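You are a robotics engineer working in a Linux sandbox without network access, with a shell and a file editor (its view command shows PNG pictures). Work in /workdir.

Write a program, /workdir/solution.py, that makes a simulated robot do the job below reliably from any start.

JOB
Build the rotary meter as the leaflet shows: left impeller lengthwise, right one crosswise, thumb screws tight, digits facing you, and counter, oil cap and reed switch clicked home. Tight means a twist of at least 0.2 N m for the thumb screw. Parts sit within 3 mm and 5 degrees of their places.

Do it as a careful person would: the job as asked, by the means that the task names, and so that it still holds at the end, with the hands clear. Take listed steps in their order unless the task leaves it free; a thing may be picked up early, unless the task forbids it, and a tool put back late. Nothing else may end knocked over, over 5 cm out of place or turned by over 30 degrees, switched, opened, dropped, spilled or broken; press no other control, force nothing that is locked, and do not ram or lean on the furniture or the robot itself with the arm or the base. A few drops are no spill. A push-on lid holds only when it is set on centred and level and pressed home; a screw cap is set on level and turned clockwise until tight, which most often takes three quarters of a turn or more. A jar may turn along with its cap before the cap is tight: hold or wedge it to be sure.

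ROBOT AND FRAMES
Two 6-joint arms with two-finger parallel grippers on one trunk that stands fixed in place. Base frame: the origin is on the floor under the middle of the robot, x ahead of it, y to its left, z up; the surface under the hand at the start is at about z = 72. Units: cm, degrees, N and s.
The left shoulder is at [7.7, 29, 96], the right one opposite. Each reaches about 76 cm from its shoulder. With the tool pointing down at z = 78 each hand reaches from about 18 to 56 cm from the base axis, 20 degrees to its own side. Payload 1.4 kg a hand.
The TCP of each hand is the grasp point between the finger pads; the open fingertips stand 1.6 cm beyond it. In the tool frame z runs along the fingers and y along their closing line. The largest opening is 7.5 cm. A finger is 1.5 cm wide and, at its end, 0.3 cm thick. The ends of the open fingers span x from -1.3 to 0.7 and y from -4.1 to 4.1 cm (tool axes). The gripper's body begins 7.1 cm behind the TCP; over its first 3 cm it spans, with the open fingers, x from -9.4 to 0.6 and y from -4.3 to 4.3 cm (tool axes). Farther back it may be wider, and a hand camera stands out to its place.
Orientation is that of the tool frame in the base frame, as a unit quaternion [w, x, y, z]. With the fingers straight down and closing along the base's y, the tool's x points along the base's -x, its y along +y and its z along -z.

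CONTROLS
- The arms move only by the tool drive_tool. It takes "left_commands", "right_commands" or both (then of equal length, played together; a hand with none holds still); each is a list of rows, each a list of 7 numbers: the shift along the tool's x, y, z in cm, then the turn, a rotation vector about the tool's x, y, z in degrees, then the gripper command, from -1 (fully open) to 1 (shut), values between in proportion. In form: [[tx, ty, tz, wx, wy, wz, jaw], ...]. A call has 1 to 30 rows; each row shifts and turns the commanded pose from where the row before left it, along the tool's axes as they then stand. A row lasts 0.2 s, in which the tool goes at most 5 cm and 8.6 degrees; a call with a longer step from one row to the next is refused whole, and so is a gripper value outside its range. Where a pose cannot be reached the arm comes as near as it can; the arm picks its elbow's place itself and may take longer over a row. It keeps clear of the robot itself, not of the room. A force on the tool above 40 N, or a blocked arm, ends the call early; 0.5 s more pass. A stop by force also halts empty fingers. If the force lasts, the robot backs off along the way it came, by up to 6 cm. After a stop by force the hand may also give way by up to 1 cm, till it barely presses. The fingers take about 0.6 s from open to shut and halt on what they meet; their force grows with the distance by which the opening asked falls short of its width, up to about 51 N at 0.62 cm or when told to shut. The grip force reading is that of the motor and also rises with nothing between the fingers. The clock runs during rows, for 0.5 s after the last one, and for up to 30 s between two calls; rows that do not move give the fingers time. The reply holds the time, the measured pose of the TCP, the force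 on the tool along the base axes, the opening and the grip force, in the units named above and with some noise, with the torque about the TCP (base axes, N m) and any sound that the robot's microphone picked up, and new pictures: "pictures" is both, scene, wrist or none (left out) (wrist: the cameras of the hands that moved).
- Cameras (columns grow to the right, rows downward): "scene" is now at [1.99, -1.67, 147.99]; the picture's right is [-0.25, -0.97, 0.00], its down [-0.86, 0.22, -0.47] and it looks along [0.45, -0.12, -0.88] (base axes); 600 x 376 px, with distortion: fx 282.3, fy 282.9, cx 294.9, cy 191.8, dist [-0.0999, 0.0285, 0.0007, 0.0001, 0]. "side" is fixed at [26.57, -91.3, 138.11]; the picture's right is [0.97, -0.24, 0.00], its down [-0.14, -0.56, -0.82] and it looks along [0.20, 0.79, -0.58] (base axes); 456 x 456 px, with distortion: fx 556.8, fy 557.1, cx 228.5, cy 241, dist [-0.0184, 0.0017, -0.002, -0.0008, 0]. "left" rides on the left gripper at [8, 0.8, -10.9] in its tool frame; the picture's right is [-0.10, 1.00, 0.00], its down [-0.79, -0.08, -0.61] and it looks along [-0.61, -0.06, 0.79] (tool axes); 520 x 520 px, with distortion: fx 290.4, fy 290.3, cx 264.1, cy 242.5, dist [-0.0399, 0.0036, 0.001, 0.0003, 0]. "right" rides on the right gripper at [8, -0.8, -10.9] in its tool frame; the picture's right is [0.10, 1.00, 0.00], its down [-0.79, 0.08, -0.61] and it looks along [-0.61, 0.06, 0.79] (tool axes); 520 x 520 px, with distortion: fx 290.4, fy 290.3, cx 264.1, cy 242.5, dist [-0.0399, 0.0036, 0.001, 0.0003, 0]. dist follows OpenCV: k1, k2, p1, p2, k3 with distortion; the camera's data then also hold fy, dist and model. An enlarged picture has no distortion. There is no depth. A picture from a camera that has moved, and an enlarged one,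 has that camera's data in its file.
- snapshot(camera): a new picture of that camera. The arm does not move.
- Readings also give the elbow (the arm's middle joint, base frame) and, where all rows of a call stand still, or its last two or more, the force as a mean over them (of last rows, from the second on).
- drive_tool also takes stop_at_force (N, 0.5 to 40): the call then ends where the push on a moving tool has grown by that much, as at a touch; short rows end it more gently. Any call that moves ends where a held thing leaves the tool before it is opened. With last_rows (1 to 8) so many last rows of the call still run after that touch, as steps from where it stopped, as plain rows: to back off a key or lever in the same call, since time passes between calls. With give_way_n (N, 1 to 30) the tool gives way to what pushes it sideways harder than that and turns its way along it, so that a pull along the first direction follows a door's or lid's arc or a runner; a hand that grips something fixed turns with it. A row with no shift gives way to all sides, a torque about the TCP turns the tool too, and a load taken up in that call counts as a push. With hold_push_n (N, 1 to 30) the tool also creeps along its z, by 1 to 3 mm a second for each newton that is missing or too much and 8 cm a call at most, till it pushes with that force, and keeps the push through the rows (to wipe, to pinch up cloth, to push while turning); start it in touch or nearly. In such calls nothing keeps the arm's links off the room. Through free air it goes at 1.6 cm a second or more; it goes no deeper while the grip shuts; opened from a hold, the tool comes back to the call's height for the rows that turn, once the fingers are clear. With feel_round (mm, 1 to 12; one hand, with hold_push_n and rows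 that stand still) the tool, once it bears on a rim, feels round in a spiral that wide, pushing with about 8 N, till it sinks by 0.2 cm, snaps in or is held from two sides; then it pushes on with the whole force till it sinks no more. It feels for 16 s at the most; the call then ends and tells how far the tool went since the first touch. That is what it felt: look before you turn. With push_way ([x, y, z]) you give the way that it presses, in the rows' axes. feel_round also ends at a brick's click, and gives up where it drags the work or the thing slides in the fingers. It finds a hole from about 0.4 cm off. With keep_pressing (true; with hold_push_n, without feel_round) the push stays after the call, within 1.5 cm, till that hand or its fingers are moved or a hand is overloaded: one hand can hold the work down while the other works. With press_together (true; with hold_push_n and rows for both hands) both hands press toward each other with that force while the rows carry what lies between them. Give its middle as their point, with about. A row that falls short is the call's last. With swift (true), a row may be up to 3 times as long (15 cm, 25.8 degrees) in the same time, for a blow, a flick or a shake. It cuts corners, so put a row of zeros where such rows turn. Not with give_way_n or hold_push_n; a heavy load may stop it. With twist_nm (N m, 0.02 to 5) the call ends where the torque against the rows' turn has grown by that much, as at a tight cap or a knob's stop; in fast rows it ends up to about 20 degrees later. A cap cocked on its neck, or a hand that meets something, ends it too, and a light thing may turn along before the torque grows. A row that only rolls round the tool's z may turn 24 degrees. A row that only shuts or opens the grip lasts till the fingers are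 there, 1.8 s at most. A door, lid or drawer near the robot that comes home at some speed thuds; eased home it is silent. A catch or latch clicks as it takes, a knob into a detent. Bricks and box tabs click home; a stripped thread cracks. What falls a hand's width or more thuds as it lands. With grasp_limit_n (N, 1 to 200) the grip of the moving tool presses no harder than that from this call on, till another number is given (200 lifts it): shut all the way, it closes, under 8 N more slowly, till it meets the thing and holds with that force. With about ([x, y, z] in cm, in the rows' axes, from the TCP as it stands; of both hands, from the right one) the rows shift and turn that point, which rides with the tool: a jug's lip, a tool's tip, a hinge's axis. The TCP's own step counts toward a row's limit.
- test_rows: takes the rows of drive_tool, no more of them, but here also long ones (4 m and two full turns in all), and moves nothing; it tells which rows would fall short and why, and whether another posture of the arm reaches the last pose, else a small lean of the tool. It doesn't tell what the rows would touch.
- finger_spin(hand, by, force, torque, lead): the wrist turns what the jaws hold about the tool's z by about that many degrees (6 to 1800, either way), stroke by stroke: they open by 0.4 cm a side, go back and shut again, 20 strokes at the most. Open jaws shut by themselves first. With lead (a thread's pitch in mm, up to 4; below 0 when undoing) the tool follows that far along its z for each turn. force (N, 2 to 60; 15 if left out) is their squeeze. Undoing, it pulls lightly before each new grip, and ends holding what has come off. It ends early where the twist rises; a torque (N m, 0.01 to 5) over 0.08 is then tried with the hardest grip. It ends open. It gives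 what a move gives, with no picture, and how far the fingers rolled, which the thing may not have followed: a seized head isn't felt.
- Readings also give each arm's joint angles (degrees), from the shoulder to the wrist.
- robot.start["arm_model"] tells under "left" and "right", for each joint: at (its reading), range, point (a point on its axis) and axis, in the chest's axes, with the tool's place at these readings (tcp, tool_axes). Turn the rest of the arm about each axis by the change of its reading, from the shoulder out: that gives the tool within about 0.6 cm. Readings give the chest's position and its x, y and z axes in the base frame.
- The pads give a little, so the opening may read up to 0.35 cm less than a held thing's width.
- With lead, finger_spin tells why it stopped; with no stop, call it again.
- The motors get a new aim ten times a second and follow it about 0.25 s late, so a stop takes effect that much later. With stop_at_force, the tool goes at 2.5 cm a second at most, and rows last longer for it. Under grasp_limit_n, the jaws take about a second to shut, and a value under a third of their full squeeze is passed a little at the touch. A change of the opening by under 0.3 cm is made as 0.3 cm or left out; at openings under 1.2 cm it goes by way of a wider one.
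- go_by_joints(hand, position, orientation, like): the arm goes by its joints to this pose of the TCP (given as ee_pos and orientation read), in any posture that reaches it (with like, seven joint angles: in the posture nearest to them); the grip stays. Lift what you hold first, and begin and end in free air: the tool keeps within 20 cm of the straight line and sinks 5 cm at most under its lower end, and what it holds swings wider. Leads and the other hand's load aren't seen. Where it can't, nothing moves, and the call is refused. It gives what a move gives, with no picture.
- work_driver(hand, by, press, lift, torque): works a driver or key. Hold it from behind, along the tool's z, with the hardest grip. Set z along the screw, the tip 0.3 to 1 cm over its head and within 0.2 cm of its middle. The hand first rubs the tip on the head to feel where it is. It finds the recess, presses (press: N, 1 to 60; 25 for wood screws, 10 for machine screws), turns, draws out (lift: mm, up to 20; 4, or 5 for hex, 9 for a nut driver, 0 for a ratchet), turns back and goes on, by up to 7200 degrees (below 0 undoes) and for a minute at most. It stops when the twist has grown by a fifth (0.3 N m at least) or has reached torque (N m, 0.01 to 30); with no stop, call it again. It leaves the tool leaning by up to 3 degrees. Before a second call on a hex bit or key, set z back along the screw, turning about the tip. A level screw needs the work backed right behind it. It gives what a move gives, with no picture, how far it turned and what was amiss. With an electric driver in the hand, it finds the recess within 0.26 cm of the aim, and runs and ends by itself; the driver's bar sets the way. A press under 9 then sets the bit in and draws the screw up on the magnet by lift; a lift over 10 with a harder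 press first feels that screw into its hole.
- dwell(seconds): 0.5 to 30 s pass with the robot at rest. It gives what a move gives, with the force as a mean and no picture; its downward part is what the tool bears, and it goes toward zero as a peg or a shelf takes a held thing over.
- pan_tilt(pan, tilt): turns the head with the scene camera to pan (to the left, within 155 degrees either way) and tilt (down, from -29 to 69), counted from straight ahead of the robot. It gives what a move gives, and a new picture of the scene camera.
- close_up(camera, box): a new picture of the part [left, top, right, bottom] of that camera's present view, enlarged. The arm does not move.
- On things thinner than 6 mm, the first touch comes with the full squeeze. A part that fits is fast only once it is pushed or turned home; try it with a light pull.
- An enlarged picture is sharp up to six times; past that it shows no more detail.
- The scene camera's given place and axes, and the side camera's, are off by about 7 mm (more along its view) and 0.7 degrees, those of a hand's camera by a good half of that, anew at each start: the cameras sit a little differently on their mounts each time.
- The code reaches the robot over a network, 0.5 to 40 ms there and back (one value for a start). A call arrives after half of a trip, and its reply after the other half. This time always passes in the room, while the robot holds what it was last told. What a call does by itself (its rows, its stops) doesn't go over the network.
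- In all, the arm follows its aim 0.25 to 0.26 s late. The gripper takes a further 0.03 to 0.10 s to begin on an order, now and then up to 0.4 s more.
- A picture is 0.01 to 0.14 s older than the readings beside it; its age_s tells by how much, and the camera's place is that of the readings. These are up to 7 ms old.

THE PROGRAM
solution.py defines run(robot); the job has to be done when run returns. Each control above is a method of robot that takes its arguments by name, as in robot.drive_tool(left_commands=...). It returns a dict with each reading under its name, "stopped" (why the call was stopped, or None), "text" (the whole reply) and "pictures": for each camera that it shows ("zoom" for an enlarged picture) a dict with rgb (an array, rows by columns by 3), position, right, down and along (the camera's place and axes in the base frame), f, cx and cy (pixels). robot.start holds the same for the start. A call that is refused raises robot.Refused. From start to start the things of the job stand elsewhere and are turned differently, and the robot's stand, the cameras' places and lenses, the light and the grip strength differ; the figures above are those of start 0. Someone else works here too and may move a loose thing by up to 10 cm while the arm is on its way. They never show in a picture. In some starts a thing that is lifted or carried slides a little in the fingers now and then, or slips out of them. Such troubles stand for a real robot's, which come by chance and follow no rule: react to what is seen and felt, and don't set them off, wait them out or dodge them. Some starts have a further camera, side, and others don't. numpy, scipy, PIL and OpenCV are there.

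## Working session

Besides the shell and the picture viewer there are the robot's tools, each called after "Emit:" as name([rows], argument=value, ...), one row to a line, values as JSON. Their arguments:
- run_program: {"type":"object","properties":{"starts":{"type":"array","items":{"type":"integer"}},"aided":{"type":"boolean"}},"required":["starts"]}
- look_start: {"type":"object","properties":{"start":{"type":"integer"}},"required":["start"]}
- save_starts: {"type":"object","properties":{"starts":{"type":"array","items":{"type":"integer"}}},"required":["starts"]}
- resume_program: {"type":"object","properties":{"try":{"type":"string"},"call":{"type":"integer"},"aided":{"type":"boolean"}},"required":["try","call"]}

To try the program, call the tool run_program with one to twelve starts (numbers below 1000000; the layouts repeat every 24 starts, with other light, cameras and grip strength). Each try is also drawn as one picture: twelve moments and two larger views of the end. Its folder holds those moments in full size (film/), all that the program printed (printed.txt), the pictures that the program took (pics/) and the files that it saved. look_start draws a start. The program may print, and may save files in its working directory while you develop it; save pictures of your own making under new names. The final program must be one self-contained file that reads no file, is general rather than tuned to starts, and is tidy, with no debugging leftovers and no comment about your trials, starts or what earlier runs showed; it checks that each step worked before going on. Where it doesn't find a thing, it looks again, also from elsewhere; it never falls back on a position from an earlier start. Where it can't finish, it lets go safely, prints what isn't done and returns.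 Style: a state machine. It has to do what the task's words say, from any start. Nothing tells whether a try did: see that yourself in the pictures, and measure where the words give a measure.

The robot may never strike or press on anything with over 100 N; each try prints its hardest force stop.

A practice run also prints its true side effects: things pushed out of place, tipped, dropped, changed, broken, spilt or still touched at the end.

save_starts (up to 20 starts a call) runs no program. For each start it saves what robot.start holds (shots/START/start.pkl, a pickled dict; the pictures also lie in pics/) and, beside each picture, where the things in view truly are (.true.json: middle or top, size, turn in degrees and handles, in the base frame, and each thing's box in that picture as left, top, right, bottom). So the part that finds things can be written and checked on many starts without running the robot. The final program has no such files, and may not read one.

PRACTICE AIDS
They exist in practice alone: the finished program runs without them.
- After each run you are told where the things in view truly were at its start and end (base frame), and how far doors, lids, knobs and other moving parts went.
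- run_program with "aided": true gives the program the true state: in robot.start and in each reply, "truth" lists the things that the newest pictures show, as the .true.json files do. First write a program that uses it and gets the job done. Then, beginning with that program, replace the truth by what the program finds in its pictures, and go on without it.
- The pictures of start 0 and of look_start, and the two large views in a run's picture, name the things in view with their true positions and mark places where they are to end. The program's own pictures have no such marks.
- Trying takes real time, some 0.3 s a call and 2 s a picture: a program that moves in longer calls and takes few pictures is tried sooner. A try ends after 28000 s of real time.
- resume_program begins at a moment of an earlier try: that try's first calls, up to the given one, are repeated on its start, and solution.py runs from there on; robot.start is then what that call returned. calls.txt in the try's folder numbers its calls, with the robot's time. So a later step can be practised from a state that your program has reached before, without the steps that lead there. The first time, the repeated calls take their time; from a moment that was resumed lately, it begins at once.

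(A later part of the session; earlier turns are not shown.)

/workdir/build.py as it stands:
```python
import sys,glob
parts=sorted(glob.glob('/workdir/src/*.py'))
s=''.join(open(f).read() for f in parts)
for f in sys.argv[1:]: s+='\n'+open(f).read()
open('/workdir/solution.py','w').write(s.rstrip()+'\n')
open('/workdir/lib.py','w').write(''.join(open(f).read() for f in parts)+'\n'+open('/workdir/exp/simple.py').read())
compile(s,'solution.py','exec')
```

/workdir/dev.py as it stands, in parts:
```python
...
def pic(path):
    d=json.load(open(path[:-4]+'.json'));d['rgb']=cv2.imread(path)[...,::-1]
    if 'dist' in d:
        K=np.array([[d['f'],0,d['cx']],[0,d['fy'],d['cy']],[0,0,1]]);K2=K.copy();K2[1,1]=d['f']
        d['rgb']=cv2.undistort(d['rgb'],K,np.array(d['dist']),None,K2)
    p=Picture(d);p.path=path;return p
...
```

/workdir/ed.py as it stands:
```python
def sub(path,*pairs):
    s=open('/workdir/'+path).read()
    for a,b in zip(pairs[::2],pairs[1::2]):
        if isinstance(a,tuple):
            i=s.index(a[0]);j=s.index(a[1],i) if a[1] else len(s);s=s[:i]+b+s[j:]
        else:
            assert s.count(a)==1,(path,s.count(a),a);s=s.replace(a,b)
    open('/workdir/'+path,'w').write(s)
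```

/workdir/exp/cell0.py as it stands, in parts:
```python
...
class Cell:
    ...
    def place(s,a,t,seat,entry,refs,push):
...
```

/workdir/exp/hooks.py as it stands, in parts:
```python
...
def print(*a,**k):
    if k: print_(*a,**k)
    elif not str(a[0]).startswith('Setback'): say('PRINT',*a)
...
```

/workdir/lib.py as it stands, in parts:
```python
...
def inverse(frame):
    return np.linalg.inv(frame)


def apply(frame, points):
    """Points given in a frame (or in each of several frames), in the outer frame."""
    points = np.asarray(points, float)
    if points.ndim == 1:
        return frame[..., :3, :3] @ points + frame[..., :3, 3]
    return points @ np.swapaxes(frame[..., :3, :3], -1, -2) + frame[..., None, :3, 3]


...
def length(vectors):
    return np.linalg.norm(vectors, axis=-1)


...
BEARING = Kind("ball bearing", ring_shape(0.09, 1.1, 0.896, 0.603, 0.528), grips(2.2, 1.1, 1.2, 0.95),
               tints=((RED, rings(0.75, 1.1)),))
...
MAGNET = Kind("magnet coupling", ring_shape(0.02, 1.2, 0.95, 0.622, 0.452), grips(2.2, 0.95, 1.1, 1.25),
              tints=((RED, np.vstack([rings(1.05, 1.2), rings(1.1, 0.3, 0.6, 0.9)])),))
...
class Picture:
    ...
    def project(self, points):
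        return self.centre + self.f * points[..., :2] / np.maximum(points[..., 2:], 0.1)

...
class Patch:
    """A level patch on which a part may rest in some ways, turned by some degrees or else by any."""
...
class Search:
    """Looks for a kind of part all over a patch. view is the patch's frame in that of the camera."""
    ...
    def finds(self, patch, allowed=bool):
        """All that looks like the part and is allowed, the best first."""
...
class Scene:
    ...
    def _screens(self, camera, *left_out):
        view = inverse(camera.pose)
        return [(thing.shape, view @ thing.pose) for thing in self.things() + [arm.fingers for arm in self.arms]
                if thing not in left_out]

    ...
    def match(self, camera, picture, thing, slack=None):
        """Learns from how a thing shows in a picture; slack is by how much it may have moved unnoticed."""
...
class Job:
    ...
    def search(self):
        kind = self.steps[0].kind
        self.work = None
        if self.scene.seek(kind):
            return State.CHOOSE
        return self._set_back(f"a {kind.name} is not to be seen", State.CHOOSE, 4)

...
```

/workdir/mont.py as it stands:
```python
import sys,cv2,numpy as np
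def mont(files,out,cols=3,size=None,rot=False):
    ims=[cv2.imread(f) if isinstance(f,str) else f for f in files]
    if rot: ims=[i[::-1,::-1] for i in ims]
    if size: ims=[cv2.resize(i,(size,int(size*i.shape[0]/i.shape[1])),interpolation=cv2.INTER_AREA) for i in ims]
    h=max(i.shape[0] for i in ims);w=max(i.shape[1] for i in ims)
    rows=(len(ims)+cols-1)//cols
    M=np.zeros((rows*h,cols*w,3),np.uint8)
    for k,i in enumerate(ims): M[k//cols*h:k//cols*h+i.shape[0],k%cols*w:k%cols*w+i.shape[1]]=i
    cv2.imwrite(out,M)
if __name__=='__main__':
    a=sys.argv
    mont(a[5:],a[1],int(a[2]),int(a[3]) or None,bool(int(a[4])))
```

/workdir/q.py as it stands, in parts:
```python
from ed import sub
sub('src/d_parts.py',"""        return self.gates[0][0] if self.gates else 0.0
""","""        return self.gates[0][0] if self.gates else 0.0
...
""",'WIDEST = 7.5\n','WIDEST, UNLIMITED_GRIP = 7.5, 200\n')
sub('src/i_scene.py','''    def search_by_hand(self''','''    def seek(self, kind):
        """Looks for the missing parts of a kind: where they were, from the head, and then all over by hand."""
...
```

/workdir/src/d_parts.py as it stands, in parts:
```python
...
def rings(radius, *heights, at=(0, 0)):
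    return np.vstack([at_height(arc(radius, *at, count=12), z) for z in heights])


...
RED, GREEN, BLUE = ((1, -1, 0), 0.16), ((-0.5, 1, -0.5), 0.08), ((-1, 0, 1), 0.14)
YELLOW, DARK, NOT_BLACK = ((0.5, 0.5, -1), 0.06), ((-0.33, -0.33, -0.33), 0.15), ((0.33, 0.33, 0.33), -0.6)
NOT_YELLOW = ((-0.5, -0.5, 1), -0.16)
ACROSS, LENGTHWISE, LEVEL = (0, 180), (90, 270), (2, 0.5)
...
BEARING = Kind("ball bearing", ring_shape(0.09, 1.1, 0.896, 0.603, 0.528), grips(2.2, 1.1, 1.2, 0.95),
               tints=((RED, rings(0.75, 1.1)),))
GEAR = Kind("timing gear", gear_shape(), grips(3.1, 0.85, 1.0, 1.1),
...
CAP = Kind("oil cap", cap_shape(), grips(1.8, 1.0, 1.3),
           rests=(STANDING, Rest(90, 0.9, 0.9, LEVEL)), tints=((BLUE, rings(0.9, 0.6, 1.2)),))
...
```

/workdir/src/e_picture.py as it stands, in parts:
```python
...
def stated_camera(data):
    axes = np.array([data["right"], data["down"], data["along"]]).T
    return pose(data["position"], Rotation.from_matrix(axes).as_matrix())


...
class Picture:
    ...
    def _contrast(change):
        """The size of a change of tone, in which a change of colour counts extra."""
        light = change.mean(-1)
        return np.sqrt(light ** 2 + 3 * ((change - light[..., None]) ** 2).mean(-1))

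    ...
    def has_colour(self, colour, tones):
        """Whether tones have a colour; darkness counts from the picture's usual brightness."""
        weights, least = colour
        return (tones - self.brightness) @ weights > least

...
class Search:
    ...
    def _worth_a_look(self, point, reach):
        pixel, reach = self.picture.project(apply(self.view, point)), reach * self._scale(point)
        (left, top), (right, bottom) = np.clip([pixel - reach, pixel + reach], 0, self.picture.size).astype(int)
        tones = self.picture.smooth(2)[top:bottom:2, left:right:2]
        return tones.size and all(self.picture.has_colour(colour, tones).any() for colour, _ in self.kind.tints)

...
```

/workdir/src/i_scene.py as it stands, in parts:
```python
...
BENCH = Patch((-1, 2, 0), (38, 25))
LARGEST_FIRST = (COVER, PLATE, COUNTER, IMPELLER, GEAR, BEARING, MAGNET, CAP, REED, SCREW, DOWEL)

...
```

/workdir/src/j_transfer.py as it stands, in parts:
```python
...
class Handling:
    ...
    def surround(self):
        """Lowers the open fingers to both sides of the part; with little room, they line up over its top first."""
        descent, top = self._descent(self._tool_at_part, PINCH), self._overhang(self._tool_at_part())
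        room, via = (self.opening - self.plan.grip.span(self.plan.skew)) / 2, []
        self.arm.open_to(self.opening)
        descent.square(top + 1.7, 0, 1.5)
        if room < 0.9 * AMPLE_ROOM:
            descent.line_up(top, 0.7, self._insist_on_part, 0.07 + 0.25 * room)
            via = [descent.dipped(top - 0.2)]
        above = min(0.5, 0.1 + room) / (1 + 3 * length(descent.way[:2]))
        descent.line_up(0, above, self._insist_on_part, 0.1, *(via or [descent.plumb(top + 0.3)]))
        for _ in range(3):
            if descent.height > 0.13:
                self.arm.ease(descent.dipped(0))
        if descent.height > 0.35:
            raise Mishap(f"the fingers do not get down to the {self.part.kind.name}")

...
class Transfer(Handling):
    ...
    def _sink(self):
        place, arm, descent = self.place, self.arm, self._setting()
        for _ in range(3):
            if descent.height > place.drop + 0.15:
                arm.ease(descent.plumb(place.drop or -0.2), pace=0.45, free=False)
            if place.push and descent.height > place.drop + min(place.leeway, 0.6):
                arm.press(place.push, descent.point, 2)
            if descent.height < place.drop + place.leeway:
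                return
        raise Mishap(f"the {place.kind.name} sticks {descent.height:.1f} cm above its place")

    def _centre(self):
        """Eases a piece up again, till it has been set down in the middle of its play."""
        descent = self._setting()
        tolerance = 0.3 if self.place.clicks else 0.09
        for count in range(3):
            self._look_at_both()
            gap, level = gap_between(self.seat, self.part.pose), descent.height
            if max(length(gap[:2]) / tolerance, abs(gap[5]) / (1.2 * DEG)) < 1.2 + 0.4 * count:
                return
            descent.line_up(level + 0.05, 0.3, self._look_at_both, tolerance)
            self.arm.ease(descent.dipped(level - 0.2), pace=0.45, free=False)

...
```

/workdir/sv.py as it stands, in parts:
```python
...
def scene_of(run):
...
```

```bash
cd /workdir && dmesg 2>/dev/null | tail -5; sed -n 1,204p src/e_picture.py; cat sv.py devlog.py
```

```text
# ---------------------------------------------------------------------------
# Pictures, and fitting the edges of a shape to them
# ---------------------------------------------------------------------------

def stated_camera(data):
    axes = np.array([data["right"], data["down"], data["along"]]).T
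    return pose(data["position"], Rotation.from_matrix(axes).as_matrix())


def stitched(tiles):
    """One large picture out of enlarged parts of the same view."""
    f = tiles[0]["f"]
    boxes = np.array([(np.array([[0, 0], np.subtract(tile["rgb"].shape[1::-1], 1)])
                       - [tile["cx"], tile["cy"]]) * f / tile["f"] for tile in tiles])
    origin = boxes[:, 0].min(0)
    size = (boxes[:, 1].max(0) - origin).astype(int)
    rgb = np.zeros((size[1], size[0], 3), np.uint8)
    for tile, box in zip(tiles, boxes):
        warp = np.c_[np.eye(2) * f / tile["f"], box[0] - origin]
        cv2.warpAffine(np.ascontiguousarray(tile["rgb"]), warp, tuple(size), rgb,
                       borderMode=cv2.BORDER_TRANSPARENT)
    return dict(tiles[0], rgb=rgb, cx=-origin[0], cy=-origin[1])


class Picture:
    """An enlarged, and so undistorted, picture. Points are given in the camera's frame."""

    DIRECTIONS, FARTHEST_SHIFT = 12, 260

    def __init__(self, data):
        self.rgb = np.asarray(data["rgb"], np.float32)
        self.f = data["f"]
        self.centre = np.array([data["cx"], data["cy"]])
        self.size = np.array(self.rgb.shape[1::-1])
        self.stated = stated_camera(data)
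        self.tone = np.log(self.rgb + 30)
        self.brightness = np.percentile(self.tone[::8, ::8], 60)
        self._smooth, self._maps = {}, {}

    def project(self, points):
        return self.centre + self.f * points[..., :2] / np.maximum(points[..., 2:], 0.1)

    def rays(self, pixels):
        return unit(np.concatenate([(pixels - self.centre) / self.f, np.ones_like(pixels[..., :1])], -1))

    def holds(self, pixels, border=2):
        return ((pixels >= border) & (pixels <= self.size - 1 - border)).all(-1)

    def outline(self, frame, points, directions):
        """Pixels of edge points of a shape at a frame, and the edges' normals in the picture."""
        pixels = self.project(apply(frame, points))
        tangent = unit(self.project(apply(frame, points + 0.01 * directions)) - pixels)
        return pixels, tangent[..., ::-1] * [1, -1]

    def smooth(self, grain):
        if grain not in self._smooth:
            self._smooth[grain] = cv2.GaussianBlur(self.tone, (0, 0), 0.7 * grain)
        return self._smooth[grain]

    @staticmethod
    def _contrast(change):
        """The size of a change of tone, in which a change of colour counts extra."""
        light = change.mean(-1)
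        return np.sqrt(light ** 2 + 3 * ((change - light[..., None]) ** 2).mean(-1))

    def edge_maps(self, grain):
        """For each direction of the normal, how much every grain-th pixel looks like such an edge (0 to 100)."""
        if grain not in self._maps:
            tone = self.smooth(grain)[::grain, ::grain]
            across, down = (cv2.Sobel(tone, cv2.CV_32F, *order, scale=1 / 8) for order in ((1, 0), (0, 1)))
            xx, yy, both = (self._contrast(change) ** 2 for change in (across, down, across + down))
            angles = np.arange(self.DIRECTIONS, dtype=np.float32) * np.float32(np.pi / self.DIRECTIONS)
            squares = [abs(c * c * xx + s * s * yy + c * s * (both - xx - yy))
                       for c, s in zip(np.cos(angles), np.sin(angles))]
            peak = functools.reduce(np.maximum, squares) + 1e-12
            ridge = 100 * np.sqrt(peak) / (np.sqrt(cv2.dilate(peak, np.ones((3, 3), np.uint8))) + 0.025)
            self._maps[grain] = np.array([((square / peak) ** 3 * ridge).astype(np.uint8) for square in squares])
        return self._maps[grain]

    def direction_bins(self, normals):
        angles = np.arctan2(normals[..., 1], normals[..., 0])
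        return np.round(angles * self.DIRECTIONS / np.pi).astype(int) % self.DIRECTIONS

    def shares(self, normals):
        """Weights for the points of an outline, by which its long straight parts don't outvote the rest."""
        bins = self.direction_bins(normals)
        counts = np.bincount(bins, minlength=self.DIRECTIONS)
        weights = (np.roll(counts, 1) + counts + np.roll(counts, -1))[bins] ** -0.5
        return weights / weights.sum()

    def best_shifts(self, pixels, normals, reach, grain, count):
        """The shifts of an outline, within reach pixels, that put it best onto edges, and their scores."""
        span = int(min(reach, self.FARTHEST_SHIFT) / grain) + 1
        maps = self.edge_maps(grain)
        places = np.round(np.clip(pixels, -self.size / 2, 1.5 * self.size) / grain).astype(int)
        low, high = places.min(0) - span, places.max(0) + span + 1
        window = np.full((self.DIRECTIONS, *(high - low)[::-1]), 15, np.uint8)
        (left, top), (right, bottom) = np.clip([low, high], 0, maps.shape[:0:-1])
        if left < right and top < bottom:
            window[:, top - low[1]:bottom - low[1], left - low[0]:right - low[0]] = maps[:, top:bottom, left:right]
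        total = np.zeros((2 * span + 1, 2 * span + 1), np.float32)
        for (u, v), k, share in zip(places - span - low, self.direction_bins(normals), np.float32(self.shares(normals))):
            total += share * window[k, v:v + 2 * span + 1, u:u + 2 * span + 1]
        rows, columns = np.nonzero((total == cv2.dilate(total, np.ones((5, 5), np.uint8)))
                                   & (total >= 0.7 * total.max()))
        order = np.argsort(-total[rows, columns])[:count]
        return (np.c_[columns, rows][order] - span) * float(grain), total[rows, columns][order]

    def has_colour(self, colour, tones):
        """Whether tones have a colour; darkness counts from the picture's usual brightness."""
        weights, least = colour
        return (tones - self.brightness) @ weights > least

    def tinted_share(self, kind, frame, screens):
        """The least share, over a part's tints, of visible points at which the picture has their colour."""
        least = 1.0
        for colour, points in kind.tints:
            facing = seen = apply(frame, points[~kind.shape.hides(inverse(frame)[:3, 3], points, -0.04)])
            for shape, place in screens:
                seen = seen[~shape.hides(inverse(place)[:3, 3], apply(inverse(place), seen), 0)]
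            pixels = self.project(seen)
            columns, rows = pixels[self.holds(pixels)].round().astype(int).T
            least = min(least, self.has_colour(colour, self.tone[rows, columns]).sum()
                        / max(len(rows), 0.7 * len(facing), 1))
        return least

    def nearest_edges(self, pixels, normals, spread):
        """Along each normal, the way in pixels to the likeliest edge, and how clear it is (0 to 1)."""
        grain = 1 if spread < 4 else 2 if spread < 10 else 4
        steps = np.arange(-int(2.5 * spread / grain) - 3, int(2.5 * spread / grain) + 4) * grain
        tone = 0
        for aside in (-1.5, 0, 1.5):
            base = pixels + aside * grain * normals[:, ::-1] * [1, -1]
            grid = (base[:, None] + steps[:, None] * normals[:, None]).astype(np.float32)
            tone = tone + cv2.remap(self.smooth(grain), grid, None, cv2.INTER_LINEAR,
                                    borderMode=cv2.BORDER_REPLICATE) / 3
        slope = self._contrast(tone[:, 2:] - tone[:, :-2]) / 2
        before, middle, after = slope[:, :-2], slope[:, 1:-1], slope[:, 2:]
        places = steps[2:-2] + grain * np.clip(
            0.5 * (after - before) / np.maximum(2 * middle - before - after, 1e-6), -0.5, 0.5)
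        clear = np.where((middle >= before) & (middle > after), middle ** 2 / (middle ** 2 + 0.015 ** 2), 0)
        best = (clear * middle ** 0.3 * np.exp(-0.5 * (places / spread) ** 2)).argmax(1)
        rows = np.arange(len(pixels))
        return places[rows, best], clear[rows, best]

    def sensitivity(self, frame, points, normals):
        """Pixels along each normal per nudge of the shape in its own frame."""
        seen = apply(frame, points)
        pull = np.c_[normals, -(normals * seen[:, :2]).sum(1) / seen[:, 2]] * self.f / seen[:, 2:]
        pull = pull @ frame[:3, :3]
        return np.c_[pull, np.cross(points, pull)]


def screens_before(shape, frame, others):
    """Those (shape, frame) pairs that lie near the line of sight to a shape at a frame."""
    sight = unit(apply(frame, shape.middle))
    return [(other, place) for other, place in others
            if length(np.cross(apply(place, other.middle), sight)) < shape.radius + other.radius]


class Fit:
    """The pose of a shape in a camera's frame, from an expected pose and its covariance.

    screens lists the (shape, frame) pairs that may hide it. match is the share of its visible
    edges that the picture bears out, and information what the picture tells about the pose.
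    """

    FEWEST_POINTS = 14

    def __init__(self, picture, shape, expected, covariance, screens=(), spins=(0,)):
        self.picture, self.shape, self.expected, self.screens = picture, shape, expected, screens
        self.stiffness = np.linalg.inv(covariance + 1e-8 * np.eye(6))
        self.frame, self.match, self.count, self.information = expected, 0.0, 0, np.zeros((6, 6))
        self.merit = -np.inf
        self.scale = picture.f / max(length(apply(expected, shape.corners.mean(0))), 1)
        for spin in spins:
            for frame, spread in self._first_guesses(expected @ turn("z", spin), covariance):
                self._refine(frame, spread)

    @property
    def surprise(self):
        """How many standard deviations the pose lies from the expected one."""
        return self._surprise(self.frame)

    def _surprise(self, frame):
        step = step_of(inverse(self.expected) @ frame)
        return np.sqrt(step @ self.stiffness @ step)

    def _edges(self, frame):
        points, directions = self.shape.visible_edges(inverse(frame)[:3, 3])
        seen = apply(frame, points)
        shown = self.picture.holds(self.picture.project(seen))
        seen -= 0.2 * unit(seen)
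        for shape, place in self.screens:
            local = inverse(place)
            shown[shown] = ~shape.hides(local[:3, 3], apply(local, seen[shown]), 0.04)
        return points[shown], directions[shown]

    def _first_guesses(self, frame, covariance):
        """Poses to refine, found by sliding outlines over the picture, with their doubt in pixels.

        Where the pose is very doubtful, outlines are drawn for a grid of poses: along the two ways that slide
        the outline, and the two that bend it most.
        """
# ./py sv.py RUN_S ... : survey with the current code on logged pictures
from dev import *
import lib
class Fake:
    class Refused(Exception): pass
    def __init__(s,d):
        f=open(d+'/log.pkl','rb');s.L=[]
        try:
            for i in range(30): s.L.append(pickle.load(f))
        except EOFError: pass
        s.start=s.L[0][3];s.c=collections.Counter();s.truth={}
        for k,v in s.start['pictures'].items(): v['rgb']=np.zeros({'scene':(376,600,3),'side':(456,456,3)}.get(k,(520,520,3)),np.uint8)
        s.F=sorted(glob.glob(d+'/pics/*zoom.png'),key=lambda f:int(f.split('/')[-1].split('_')[0]))
        for l in s.L:
            for t in l[3].get('truth',[]):
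                if t['name'] in KIND and not any(o['name']==t['name'] and length(np.subtract(o['centre'],t['centre']))<1 for o in s.truth.values()): s.truth[len(s.truth)]=t
    def __getattr__(s,name):
        def g(**kw):
            L=[l for l in s.L if l[1]==name];r=dict(L[s.c[name]][3])
            if name=='close_up': r['pictures']={'zoom':dict(r['pictures']['zoom'],rgb=cv2.imread(s.F[s.c[name]])[...,::-1])}
            s.c[name]+=1;return r
        return g
def scene_of(run):
    d=glob.glob('/workdir/runs/'+run.replace('_','_start'))[0];r=Fake(d);s=Scene(r);s.park=lambda a:None
    for a in s.arms: a.q=a.aim=a.parking
    s.find_meter();r.B=body_from_truth([t for l in r.L for t in l[3].get('truth',[])])
    i=[l[0] for l in r.L if l[1]=='pan_tilt'][0]+2;n=0
    while i+n<len(r.L) and r.L[i+n][1]=='close_up': n+=1
    s.pic=Picture(stitched([r.close_up()['pictures']['zoom'] for _ in range(n)]));s.head.camera.mosaic_of=lambda *a:s.pic
    s.true=[(t['name'],apply(inverse(r.B),t['centre']),t['tilt'],t['yaw']-yaw_of(r.B)/DEG) for t in r.truth.values()]
    return s
def test(run):
    s=scene_of(run);sc={};old=s._take_in
    def ti(c,k,f):
        old(c,k,f)
        for p in s.parts:
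            if p.found: sc.setdefault(p,f.score)
    s._take_in=ti;t0=time.process_time();s.survey();o=[];used=set()
    for p in s.parts:
        if not p.found: continue
        m=apply(p.frame,p.shape.middle);c=[(length(t[1]-m),i) for i,t in enumerate(s.true) if t[0]==p.kind.name]
        e,i=min(c,default=(9,-1));et=tilt_of(p.frame)/DEG-s.true[i][2];ey=wrap(yaw_of(p.frame)/DEG-s.true[i][3],360) if p.kind.folds==1 else 0
        if e<1.2: used.add(i)
        if e>.6 or abs(et)>5 or abs(ey)>5: o.append('%s %s %.1f %s e%.1f t%d y%d'%('FALSE' if e>1.2 else 'off',p.kind.name,sc[p],m.round(),e,et,ey))
        elif sc[p]<3.5: o.append('weak %s %.1f'%(p.kind.name,sc[p]))
    o+=['MISSED %s %s t%d'%(t[0],t[1].round(1),t[2]) for i,t in enumerate(s.true) if i not in used]
    print(run,'%.0fs'%(time.process_time()-t0),'; '.join(o),flush=True)
if __name__=='__main__':
    for r in sys.argv[1:]: test(r)
import pickle,time
class Log:
    def __init__(s,robot):
        s._r=robot;s.start=robot.start;s.Refused=robot.Refused;s._f=open('log.pkl','wb');s.n=0;s._dump('start',{},robot.start,0)
    def _dump(s,name,kw,r,dt):
        r=dict(r);r['pictures']={k:{a:b for a,b in v.items() if a!='rgb'} for k,v in (r.get('pictures') or {}).items()}
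        pickle.dump((s.n,name,kw,r,dt),s._f);s._f.flush()
    def __getattr__(s,name):
        f=getattr(s._r,name)
        def g(**kw):
            t=time.time();s.n+=1;r=f(**kw);s._dump(name,kw,r,time.time()-t);s.last=r;return r
        return g
def load(d):
    f=open(d+'/log.pkl','rb');L=[]
    while True:
        try:L.append(pickle.load(f))
        except EOFError:return L
```

```bash
cd /workdir && cat > /tmp/e.py <<'EOF'
from ed import sub
sub('src/e_picture.py',
'''    DIRECTIONS, FARTHEST_SHIFT = 12, 260
''','''    DIRECTIONS, FARTHEST_SHIFT = 12, 260
    VIVID = np.eye(3) - (1 - 3 ** -0.5) / 3     # lets a change of colour count more than one of light
''',
'self.rgb = np.asarray(data["rgb"], np.float32)','self.rgb = np.asarray(data["rgb"])',
'        self.stated = stated_camera(data)\n','',
'np.log(self.rgb + 30)','np.log(self.rgb.astype(np.float32) + 30)',
('    def smooth(self, grain):','    def direction_bins'),
'''    def _blurred(self, grain):
        return cv2.GaussianBlur(cv2.transform(self.tone, self.VIVID), (0, 0), 0.7 * grain)

    def smooth(self, grain):
        if grain not in self._smooth:
            self._smooth[grain] = self._blurred(grain)
        return self._smooth[grain]

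    def _slope_products(self, grain):
        tone = self._blurred(grain)[::grain, ::grain]
        slopes = [cv2.Sobel(tone, cv2.CV_32F, *order, scale=1 / 8) for order in ((1, 0), (0, 1))]
        return [np.einsum("ijk,ijk->ij", *pair) for pair in itertools.combinations_with_replacement(slopes, 2)]

    def edge_maps(self, grain):
        """For each direction of the normal, how much every grain-th pixel looks like such an edge (0 to 100)."""
        if grain not in self._maps:
            xx, xy, yy = self._slope_products(grain)
            peak = (xx + yy) / 2 + np.hypot((xx - yy) / 2, xy) + 1e-12
            ridge = 100 * np.sqrt(peak) / (np.sqrt(cv2.dilate(peak, np.ones((3, 3), np.uint8))) + 0.025)
            angles = np.linspace(0, np.pi, self.DIRECTIONS, endpoint=False, dtype=np.float32)
            shares = ((c * c * xx + 2 * c * s * xy + s * s * yy) / peak for c, s in zip(np.cos(angles), np.sin(angles)))
            self._maps[grain] = np.array([(share * share * share * ridge).astype(np.uint8) for share in shares])
        return self._maps[grain]

''',
'slope = self._contrast(tone[:, 2:] - tone[:, :-2]) / 2','slope = length(tone[:, 2:] - tone[:, :-2]) / 2',
'''        tones = self.picture.smooth(2)[top:bottom:2, left:right:2]
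        return tones.size and all(self.picture.has_colour(colour, tones).any() for colour, _ in self.kind.tints)''',
'''        if left == right or top == bottom:
            return False
        tones = cv2.blur(self.picture.tone[top:bottom, left:right], (5, 5))[::2, ::2]
        return all(self.picture.has_colour(colour, tones).any() for colour, _ in self.kind.tints)''')
EOF
PYTHONPATH=/workdir python3 /tmp/e.py; grep -n "\.stated\b" src/*.py dev.py exp/hooks.py | head; grep -E "bearing|coupling" runs/028_start92/out.txt | cut -c1-150 | head -50
```

```text
dev.py:110:    p=survey(s);f=Fit(p,BODY.shape,inverse(p.stated)@p.B,doubt(1,(.4,.4,1)));p.T=f.frame;p.m=f.match;return p
FOUND ball bearing 6.4 TRUE [-10.1 -13.5 0.6] foot 0.0 yaw -121 tilt 0 belief [-10.11 -13.53 0.56] yaw 0 tilt 1
FOUND ball bearing 6.3 TRUE [1.8 -17.1 0.6] foot 0.0 yaw 25 tilt 0 belief [5.3 12.05 0.57] yaw -0 tilt 1
MISSING ['magnet coupling'] leaflet True
PLAN ball bearing -> left ball bearing right c3.4 w2.20 pinch [0. 0. 1.2] rel10 [42. 40. 109. 23. 6. -37.] [21. 45. 81. 43. 0. 1.]
	#285 r bearing m0.93 n248 s1.6 [-0.22 0.06 0.05 0.44 0.64 0.72] 
	#287 r bearing m0.94 n248 s1.1 [0.02 -0.11 0.05 0.03 0.1 0.26] 
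	#293 r bearing m0.92 n211 s0.5 [-0. -0.01 0.06 -0.04 0.04 0.11] 
	#295 r bearing m0.93 n212 s0.2 [-0.01 -0.01 0.01 -0.05 0.04 0.25] 
	#298 r bearing m0.93 n211 s0.2 [-0.02 -0.01 0.02 -0.02 0.02 0.11] 
	#303 r bearing m0.92 n211 s0.1 [-0.01 -0.01 0.01 -0.01 0. 0.06] 
	= left ball bearing [0.09 0.09 0.61 0.1 0.3 0.57] TRUE [-1.7 0.1 7.7] foot 7.2 yaw 178 tilt 0 belief [-1.7 0.09 7.75] yaw -59 tilt 1
	= left ball bearing [0.1 0.05 0.56 0.06 0.27 0.53] TRUE [-1.7 0.1 7.7] foot 7.2 yaw 178 tilt 0 belief [-1.66 0.11 7.71] yaw -59 tilt 1
	#311 r bearing m0.95 n165 s0.7 [0.03 0.03 0.03 0.06 0.19 1.2 ] 
	= left ball bearing [0.01 0.02 0.05 0.06 0.18 1.2 ] TRUE [-1.6 0. 7.2] foot 6.6 yaw 179 tilt 0 belief [-1.62 0.01 7.2 ] yaw -59 tilt 1
PLAN ball bearing -> right ball bearing right c3.7 w2.20 pinch [0. 0. 1.2] rel25 [8. 61. 70. 25. 9. -19.] [15. 32. 106. 18. 11. -22.]
	#314 r bearing m0.48 n249 s1.3 [0.18 -0.12 0.14 0.02 0.1 3.11] 
	#316 r bearing m0.52 n249 s1.5 [-0.11 -0.03 0.16 -0.02 0.1 1.12] 
	#319 r bearing m0.52 n249 s1.5 [-0.07 -0.14 0.06 -0.03 0.07 0.19] 
	#323 r bearing m0.45 n211 s0.6 [-0.09 -0.05 0.06 0.01 0.33 0.38] 
	#325 r bearing m0.43 n211 s0.7 [-0.08 -0.06 0.05 -0.08 0.11 0.55] 
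	#328 r bearing m0.45 n211 s0.6 [-0.02 -0.02 0.02 0.02 -0.14 0.54] 
	#334 r bearing m0.45 n212 s0.4 [-0.04 -0.03 0.03 -0.04 -0.01 0.31] 
	= right ball bearing [0. -0.08 0.55 -0.15 1.24 1.29] TRUE [-1.6 0. 7.2] foot 6.6 yaw 179 tilt 0 belief [1.67 0.02 7.7 ] yaw 11 tilt 1
	= right ball bearing [0. -0.07 0.52 -0.18 1.26 1.31] TRUE [-1.6 0. 7.2] foot 6.6 yaw 179 tilt 0 belief [1.66 0.02 7.67] yaw 11 tilt 1
	#342 r bearing m0.58 n165 s0.9 [0.04 0.02 0.09 0.11 0.2 0.93] 
	= right ball bearing [0.02 0. 0.1 0.11 0.19 0.92] TRUE [-1.6 0. 7.2] foot 6.6 yaw 179 tilt 0 belief [1.6 0.02 7.25] yaw 11 tilt 1
MISSING ['magnet coupling'] leaflet True
SETBACK #453 t802 a magnet coupling is not to be seen
MISSING ['magnet coupling'] leaflet True
SETBACK #504 t903 a magnet coupling is not to be seen
PRINT Not done: magnet coupling, gear cover, left thumb screw, right thumb screw, counter, oil cap, reed switch
```

```bash
cd /workdir && sed -i 's/inverse(p.stated)/inverse(stated_camera(p.data))/' dev.py; python3 - <<'EOF'
import glob,re,collections,numpy as np
M=collections.defaultdict(list)
for f in glob.glob('runs/02[358]_*/out.txt'):
    L=open(f).read().split('\n')
    for a,b in zip(L,L[1:]):
        if a.startswith('APPROACH'):
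            m=re.search(r'#(\d+) . (\w+) m([\d.]+)',b)
            if m: M[m[2]].append((float(m[3]),f[5:8]+'_'+f.split('start')[1][:2]+'#'+m[1]))
for k,v in M.items():
    v.sort();print(k,len(v),np.median([x[0] for x in v]),v[:5])
EOF
python3 build.py > /dev/null; cat > /tmp/t.py <<'EOF'
from sv import *
T=[]
for run in ('028_92','028_78','028_83','028_87','025_43','028_95'):
    s=scene_of(run);cam=s.head.camera;s.match(cam,s.pic,s.meter);view=inverse(cam.pose)@s.meter.pose;row=[]
    for n,c,*_ in sorted(s.true,key=lambda t:t[0]):
        if n in('ball bearing','magnet coupling'):
            u,v=s.pic.project(apply(view,c)).astype(int);row.append(cv2.resize(s.pic.rgb[v-35:v+35,u-35:u+35,::-1],(210,210)))
            print(run,n,[[round(f.score,1) for f in Search(s.pic,view,k,s._screens(cam)).finds(Patch((*c[:2],0),(1,1)))[:1]] for k in (BEARING,MAGNET)])
    T.append(np.vstack((row+[row[0]*0]*3)[:3]))
cv2.imwrite('/tmp/m.png',np.hstack(T))
EOF
./py /tmp/t.py | sed 's/np.float64//g'
```

```text
impeller 66 0.78 [(0.65, '028_95#96'), (0.66, '023_25#86'), (0.67, '025_52#69'), (0.68, '023_38#99'), (0.69, '023_25#43')]
pin 44 0.77 [(0.58, '028_95#164'), (0.59, '028_95#136'), (0.66, '025_60#105'), (0.68, '025_60#131'), (0.69, '025_56#122')]
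plate 36 0.865 [(0.78, '028_95#196'), (0.8, '028_95#218'), (0.81, '025_51#194'), (0.81, '025_52#162'), (0.81, '028_78#170')]
bearing 41 0.91 [(0.03, '025_58#292'), (0.48, '028_92#314'), (0.84, '028_89#225'), (0.85, '025_52#208'), (0.85, '028_89#197')]
gear 42 0.85 [(0.12, '025_51#365'), (0.16, '023_34#377'), (0.68, '028_95#344'), (0.7, '028_95#319'), (0.75, '025_56#277')]
coupling 23 0.89 [(0.0, '025_43#347'), (0.0, '025_43#357'), (0.0, '025_43#367'), (0.75, '028_78#330'), (0.86, '025_58#423')]
cover 23 0.85 [(0.77, '025_52#358'), (0.77, '025_60#381'), (0.78, '028_95#408'), (0.8, '025_51#449'), (0.8, '025_56#355')]
screw 50 0.71 [(0.16, '028_85#502'), (0.36, '023_36#446'), (0.43, '028_83#464'), (0.48, '028_83#461'), (0.49, '028_88#506')]
counter 21 0.83 [(0.05, '023_26#520'), (0.14, '028_78#499'), (0.8, '023_26#530'), (0.8, '025_52#501'), (0.8, '028_89#425')]
cap 17 0.84 [(0.8, '025_60#627'), (0.8, '028_85#585'), (0.8, '028_95#596'), (0.81, '023_26#569'), (0.81, '025_56#545')]
switch 14 0.775 [(0.57, '025_56#579'), (0.69, '028_89#498'), (0.71, '028_83#570'), (0.72, '028_94#548'), (0.73, '025_52#562')]
028_92 ball bearing [[(6.4)], []]
028_92 ball bearing [[(5.9)], []]
028_92 magnet coupling [[(6.3)], [(6.9)]]
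028_78 ball bearing [[(7.5)], []]
028_78 ball bearing [[(7.3)], []]
028_78 magnet coupling [[], [(9.8)]]
028_83 ball bearing [[(8.1)], []]
028_83 ball bearing [[(7.5)], []]
028_83 magnet coupling [[], [(5.2)]]
028_87 ball bearing [[(6.6)], []]
028_87 ball bearing [[(6.4)], []]
028_87 magnet coupling [[], [(5.3)]]
025_43 ball bearing [[(8.0)], []]
025_43 ball bearing [[(7.5)], []]
025_43 magnet coupling [[], []]
028_95 ball bearing [[(8.3)], []]
028_95 ball bearing [[(7.6)], []]
028_95 magnet coupling [[], [(6.4)]]
```

View /tmp/m.png

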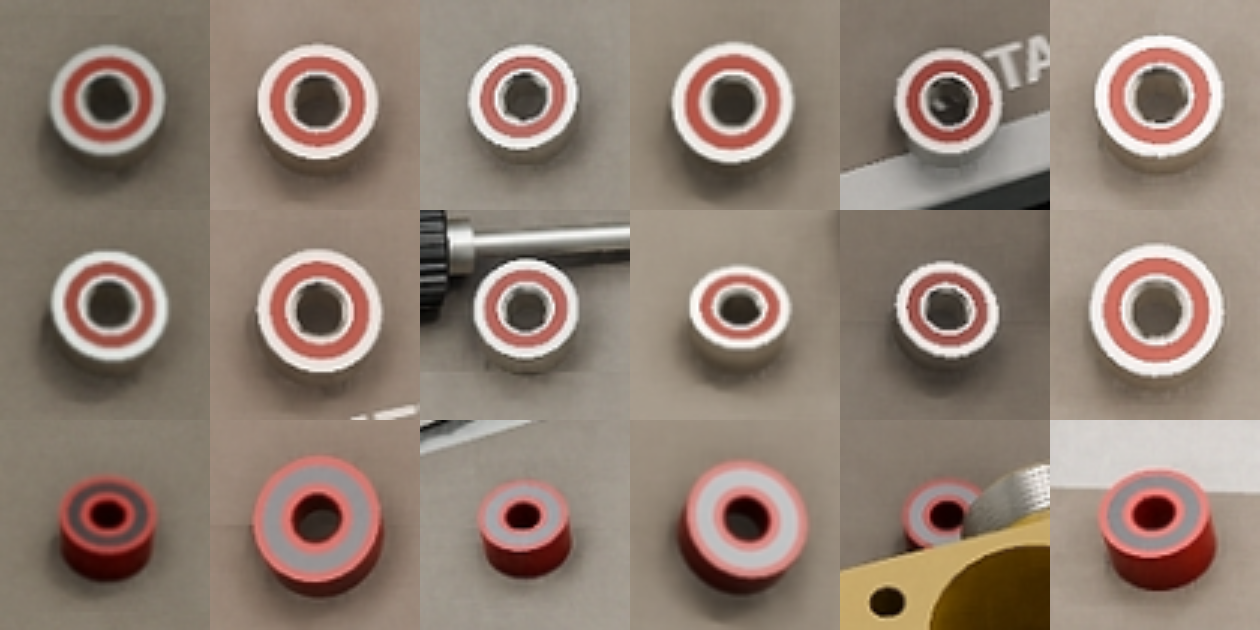

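```bash
cd /workdir && cat > /tmp/e.py <<'EOF'
from ed import sub
sub('src/d_parts.py','NOT_YELLOW = ((-0.5, -0.5, 1), -0.16)','NOT_YELLOW, NOT_RED = ((-0.5, -0.5, 1), -0.16), ((-1, 1, 0), -0.28)',
'tints=((RED, rings(0.75, 1.1)),))','tints=((RED, rings(0.75, 1.1)), (NOT_RED, rings(1.1, 0.5, 0.8, 1.1))))')
sub('src/i_scene.py','GEAR, BEARING, MAGNET, CAP','GEAR, MAGNET, BEARING, CAP')
EOF
PYTHONPATH=/workdir python3 /tmp/e.py; cat > lg.sh <<'EOF'
# sh lg.sh 028_87 a b [filter]
awk -v a=$2 -v b=$3 '{if(match($0,/#[0-9]+/)) n=substr($0,RSTART+1,RLENGTH-1)+0} n>=a&&n<=b' runs/$(echo $1|sed s/_/_start/)/out.txt | grep -vE "${4:-^$}" | sed 's/\t/ /' | cut -c1-150
EOF
sh lg.sh 028_87 200 270 'trim|body'; echo; sh lg.sh 028_92 88 150 'trim|body'
```

```text
 #200 r plate m0.88 n360 s1.0 [0.04 -0.07 0.07 -0.03 -0.04 -0.13] 
 in hand [0.04 0. -0.11 0.18 -0.7 0.06] w 5.88 TRUE [5.6 -14.1 3.3] foot 2.6 yaw 30 tilt 0 belief [6.47 -14.02 2.98] yaw 30 tilt 1
CARRY #200 t333
 #202 r plate m0.87 n360 s0.5 [0. -0.03 0.03 -0.04 -0.05 0.01] 
INSERT #203 t337
 #205 r plate m0.87 n360 s0.3 [0. -0.01 0.02 0.01 0.02 -0. ] 
 #209 r plate m0.86 n360 s0.3 [0. -0.01 0.02 -0. 0.01 -0. ] 
 press 6 2 #213 t354 [-0.1 0.09 -0.05] F [-1.2, -0.8, 8.3]
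 press 6 2 #215 t361 [-0.08 0.08 0.04] F [-5.8, -5.7, 6.3]
 press 6 2 #217 t367 [-0.11 0.07 0.01] F [1.9, 1.2, 9.7]
SETBACK #217 t367 the head plate sticks 0.3 cm above its place
RECOVER #217 t367
LIFT #217 t367
 #219 r plate m0.86 n360 s0.6 [-0. -0.01 0.01 0.11 0.01 0. ] 
 in hand [0.05 0. -0.13 0.25 -0.73 0.05] w 5.88 TRUE [-0.1 -0.2 8.8] foot 8.0 yaw 0 tilt 1 belief [-0.21 -0.24 8.95] yaw -0 tilt 1
CARRY #219 t370
 #221 r plate m0.87 n360 s0.2 [0. -0.01 0.01 0.07 -0.02 0. ] 
INSERT #222 t373
 #224 r plate m0.86 n360 s0.2 [-0. -0.01 0. -0.01 0.02 0.01] 
 #229 r plate m0.86 n360 s0.2 [-0. -0. 0. -0. 0.02 0. ] 
 #233 r plate m0.85 n360 s0.2 [0. -0.01 0. 0. -0.01 -0. ] 
 press 6 2 #238 t396 [0.04 0.07 0.01] F [-4.3, -3.8, 6.4]
 press 6 2 #240 t402 [-0.12 0.09 0.03] F [-4.9, -3.3, 7.9]
 press 6 2 #242 t409 [-0.02 -0.03 0.03] F [2.8, 2.3, 8.8]
SETBACK #242 t409 the head plate sticks 0.3 cm above its place
RECOVER #242 t409
PUT_BACK #242 t409
CHOOSE #246 t422
PLAN head plate -> head plate left c1.7 w5.90 pinch [0. 0. 1.15] rel15 [-62. 54. 81. 30. -0. -2.] [-44. 58. 59. 53. -11. 45.]
APPROACH #246 t422
 #252 l plate m0.87 n363 s3.7 [0.01 0.71 0.07 -0.05 -0.07 0.23] 
GRASP #252 t441
 square x1 [0.12 0.26 -0. ]
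 #255 l plate m0.86 n363 s2.1 [-0.16 0.01 0.03 -0.19 0.02 -0.08] 
 #257 l plate m0.88 n363 s1.1 [0. 0.07 0.01 -0.02 -0.05 -0.07] 
LIFT #259 t452
 #261 l plate m0.89 n361 s0.3 [-0.01 0.02 -0. -0.06 -0.05 -0.24] 
 in hand [-0.17 -0.01 -0.25 -0.17 -0.45 -0.07] w 5.88 TRUE [5.3 -14. 3. ] foot 2.2 yaw 30 tilt 0 belief [5.81 -13.99 3.03] yaw 30 tilt 1
CARRY #261 t454
 #263 l plate m0.84 n363 s0.1 [0. 0.01 0.01 0.01 -0.01 0.01] 
INSERT #264 t459
 #266 l plate m0.84 n363 s0.2 [-0. 0. 0. 0.01 -0.04 0. ] 
 #270 l plate m0.84 n363 s0.3 [0. 0. 0. 0. -0.05 0.01] 

 #88 l impeller m0.78 n295 s0.2 [-0. -0. 0. -0.02 0.01 0.01] 
 #92 l impeller m0.74 n183 s0.7 [-0.03 0.02 0.01 -0.02 0.02 0.02] 
 press 3.0 2 #97 t180 [0.08 -0.03 0.12] F [0.2, 0.2, 5.2]
 press 3.0 2 #99 t187 [-0.02 -0.04 0.03] F [-2.3, 3.0, 4.4]
 press 3.0 2 #101 t193 [-0.08 -0.07 0.03] F [0.4, -0.6, 5.1]
SETBACK #101 t193 the impeller sticks 0.4 cm above its place
RECOVER #101 t193
LIFT #101 t193
 #103 l impeller m0.75 n206 s0.3 [-0.01 0.01 0. -0.01 -0. 0.03] 
 in hand [-0.12 -0.02 -0.17 -0.01 0.11 0.1 ] w 0.71 TRUE [1.4 0. 7.8] foot 3.0 yaw -91 tilt 1 belief [1.57 -0.05 7.8 ] yaw 90 tilt 1
CARRY #103 t196
 #105 l impeller m0.81 n296 s0.2 [0.01 0.01 0. 0.06 -0.07 -0. ] 
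INSERT #106 t200
 #108 l impeller m0.79 n297 s0.7 [-0. -0.01 0. -0.1 0.05 0. ] 
 #112 l impeller m0.77 n296 s0.6 [-0. -0.01 -0. -0.03 0.05 -0.07] 
 #116 l impeller m0.76 n185 s0.6 [-0.03 0.02 0.01 0. 0.04 -0.02] 
 press 3.0 2 #120 t219 [0.11 0.09 -0.57] F [-5.0, 5.5, 3.1]
 press 3.0 2 #122 t225 [-0.05 -0.16 0.04] F [-1.6, 2.6, 5.2]
 press 3.0 2 #124 t232 [0.01 -0.06 0.05] F [0.0, -0.1, 5.1]
 press 3.0 2 #126 t239 [0.02 -0.05 0.05] F [-1.6, 1.7, 5.8]
SETBACK #126 t239 the impeller sticks 0.4 cm above its place
RECOVER #126 t239
PUT_BACK #126 t239
CHOOSE #130 t252
PLAN impeller -> right impeller left c2.2 w0.78 pinch [0. 0. 8.2] rel45 [-15. 56. 67. 16. -22. 23.] [-45. 60. 59. 19. -17. 19.]
APPROACH #130 t252
 #133 l impeller m0.83 n328 s3.3 [0.08 -0.1 -0.65 0.95 -0.19 -0.54] WIDE(0.83) 
GRASP #133 t256
 #135 l impeller m0.79 n328 s0.8 [0.04 -0.09 -0.03 0.03 0.03 -0.04] 
 #138 l impeller m0.80 n328 s0.7 [0.01 -0.01 -0.05 0.07 0.05 -0.14] 
LIFT #142 t269
 #144 l impeller m0.86 n293 s0.5 [-0.08 -0.09 -0.02 -0.53 0.61 0.39] 
 in hand [-0.02 -0.01 0.08 -0.37 1.27 -0.39] w 0.69 TRUE [-25.7 15.7 6.8] foot 2.0 yaw -66 tilt 1 belief [-24.9 15.37 6.53] yaw 114 tilt 1
CARRY #144 t271
 #146 l impeller m0.84 n282 s0.5 [-0.01 -0.02 -0. -0.09 0.1 0.3 ] 
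INSERT #147 t277
 #149 l impeller m0.84 n282 s0.7 [-0.01 0.02 0. 0.09 0.02 -0.16] 
```

```bash
cd /workdir && cat > /tmp/e.py <<'EOF'
from ed import sub
sub('src/j_transfer.py','''        for _ in range(3):
            if descent.height > place.drop + 0.15:''','''        for count in range(3):
            if descent.height > place.drop + 0.15:''','if descent.height < place.drop + place.leeway:','if descent.height < place.drop + place.leeway + 0.15 * count:')
EOF
PYTHONPATH=/workdir python3 /tmp/e.py; sh lg.sh 028_85 468 552 'trim'
```

```text
 #470 l screw m0.54 n239 s1.8 [-0.1 0.06 -0.04 0.21 0.61 0.07] 
 #471 l cover m0.75 n133 s3.7 [0.06 -0.65 0.24 -0.1 -0.15 -0.28] 
INSERT #471 t765
 square x3 [2.09 -2.94 0.93]
 #476 l screw m0.66 n239 s5.7 [-0.75 0.58 -0.99 5.31 6.92 1.22] WIDE(0.40) 
 #477 l cover m0.81 n128 s1.0 [0.05 -0.11 0.11 -0.12 -0.11 -0.08] 
 #483 l screw m0.64 n233 s1.7 [-1.03 0.78 0.28 5.98 7.24 1.25] WIDE(0.48) 
 #484 l cover m0.73 n124 s2.1 [0.02 -0.27 0.14 -0.29 -0.15 -0.07] 
 #488 l screw m0.64 n285 s2.5 [-0.13 0.1 0.02 0.31 0.67 -0.38] 
 #489 l cover m0.00 n0 s0.0 [-0. 0. 0. -0. -0. 0.] REJ
SETBACK #489 t788 the hand's camera does not see the meter
RECOVER #489 t788
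LIFT #489 t788
 #491 l screw m0.60 n285 s1.6 [-0.05 0.02 0.01 -0.11 0.22 -0.48] 
 in hand [-0.04 -0.13 0.16 -7.37 22.38 1.16] w 2.25 TRUE [5.3 0.6 20.6] foot 16.1 yaw 143 tilt 19 belief [5.13 0.92 20.68] yaw 154 tilt 19
CARRY #491 t791
 #493 l screw m0.66 n286 s0.7 [-0.05 0.03 -0.01 0.23 0.36 0.04] 
 #494 l cover m0.00 n0 s0.0 [0. -0. 0. -0. -0. -0.] REJ
SETBACK #494 t794 the hand's camera does not see the meter
RECOVER #494 t794
PUT_BACK #494 t794
CHOOSE #499 t811
PLAN thumb screw -> mat left c6.1 w2.40 pinch [0. 0. 7.65] rel110 [-14. 64. 62. 48. -4. -21.] [-51. 37. 117. 4. -17. 37.]
APPROACH #499 t811
 #502 l screw m0.16 n305 s3.0 [-0.38 0.19 -0.29 -0.12 0.75 0.3 ] REJ
SETBACK #502 t819 the thumb screw is not where it was seen
SEARCH #502 t819
 #507 l cover m0.77 n66 s3.1 [-0.7 0.05 -0.33 0.13 0.63 -0.41] 
FOUND thumb screw 4.8 TRUE [-31. 0.8 0.8] foot -1.1 yaw -176 tilt 83 belief [-31.33 0.27 1.57] yaw -177 tilt 96
 cpu 26
CHOOSE #507 t822
PLAN thumb screw -> mat left c5.5 w2.40 pinch [0. 0. 7.65] rel100 [-17. 60. 69. 47. 2. -19.] [-54. 40. 107. 18. -10. 36.]
APPROACH #507 t822
 #510 l screw m0.79 n301 s3.8 [0.25 -0.31 -1.91 0.29 -12.45 2.73] 
SETBACK #510 t855 the thumb screw lies a little differently
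CHOOSE #510 t855
PLAN thumb screw -> right thumb screw left c3.7 w2.40 pinch [0. 0. 7.65] rel75 [-9. 71. 51. 62. -21. -9.] [-65. 58. 76. -20. 51. -19.]
APPROACH #510 t855
 #513 l screw m0.70 n286 s1.3 [-0.05 -0.02 -0.16 0.02 0.17 -0.14] 
GRASP #513 t859
 #515 l screw m0.61 n284 s1.2 [-0.04 0.04 0. 0. 0.35 -0.22] 
 #517 l screw m0.67 n284 s1.2 [-0.04 -0.08 -0.11 -0.63 0.45 -0.33] WIDE(0.60) 
 #519 l screw m0.67 n284 s2.2 [0.01 -0.12 -0.06 -0.47 -0.21 -0.1 ] 
LIFT #523 t872
 #525 l screw m0.71 n250 s0.9 [-0.03 -0.01 0.03 -1.05 0.49 -0.3 ] 
 in hand [-0.02 0.02 0.22 1.83 1.33 0.12] w 2.28 TRUE [-31. 0.9 3.5] foot 1.5 yaw -176 tilt 82 belief [-31.04 0.52 3.35] yaw -176 tilt 84
CARRY #525 t875
 #528 l screw m0.73 n253 s0.9 [0.08 -0. -0. -0.07 -0.58 0.49] 
 #529 l cover m0.82 n45 s2.7 [0.21 0.01 0.33 -0.5 -0.21 0.4 ] 
INSERT #529 t883
 square x1 [-0.26 0.59 -0.09]
 #532 l screw m0.75 n254 s0.9 [0.04 -0.01 0.02 -0. 0.01 0.19] 
 #533 l cover m0.72 n141 s2.2 [-0.12 -0.07 0.06 -0.13 0.31 0. ] 
 press 2 0 #535 t891 [-0.13 -0.2 0.04] F [-0.7, 2.3, 2.7]
 #538 l screw m0.74 n253 s0.7 [0.01 0. 0.01 0.03 0.08 0.21] 
 #539 l cover m0.73 n149 s2.6 [-0.13 -0.14 0.12 -0.12 0.28 0.03] 
 #541 l screw m0.75 n253 s0.6 [0. 0. 0.01 0.03 0.08 0.17] 
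 #542 l cover m0.72 n154 s2.0 [-0.03 -0. 0.08 -0.05 0.2 0.17] 
 press 2 2 #545 t908 [-0.42 -0.07 -0.77] F [1.4, -1.9, 2.1]
 = right thumb screw [-0.3 -0.1 0.85 0.27 -0.85 0.14] TRUE [5.2 -0.7 10.4] foot 6.2 yaw -180 tilt 1 belief [5.34 -0.82 10.56] yaw -170 tilt 1
PRESS #545 t908
 = right thumb screw [-0.27 -0.01 0.86 0.36 -0.85 0.23] TRUE [5.2 -0.7 10.4] foot 6.2 yaw -180 tilt 1 belief [5.25 -0.79 10.57] yaw -170 tilt 1
RELEASE #546 t909
CHECK #548 t912
 #549 l cover m0.77 n217 s1.9 [-0.07 -0.06 0.19 -0.22 -0.02 0.05] 
 #550 l screw m0.68 n132 s2.3 [-0.04 -0.07 0.2 -0.85 -2.29 0.95] 
 = right thumb screw [-0.01 -0.06 0.2 -0.82 -2.26 0.94] TRUE [5.3 -0.6 9.9] foot 5.7 yaw -178 tilt 2 belief [5.22 -0.64 9.88] yaw -169 tilt 2
CHOOSE #550 t912
PLAN counter -> counter right c1.0 w4.00 pinch [0. 0. 2.] rel-5 [-24. 46. 98. 40. 4. 50.] [15. 32. 91. 55. 5. 105.]
APPROACH #550 t912
```

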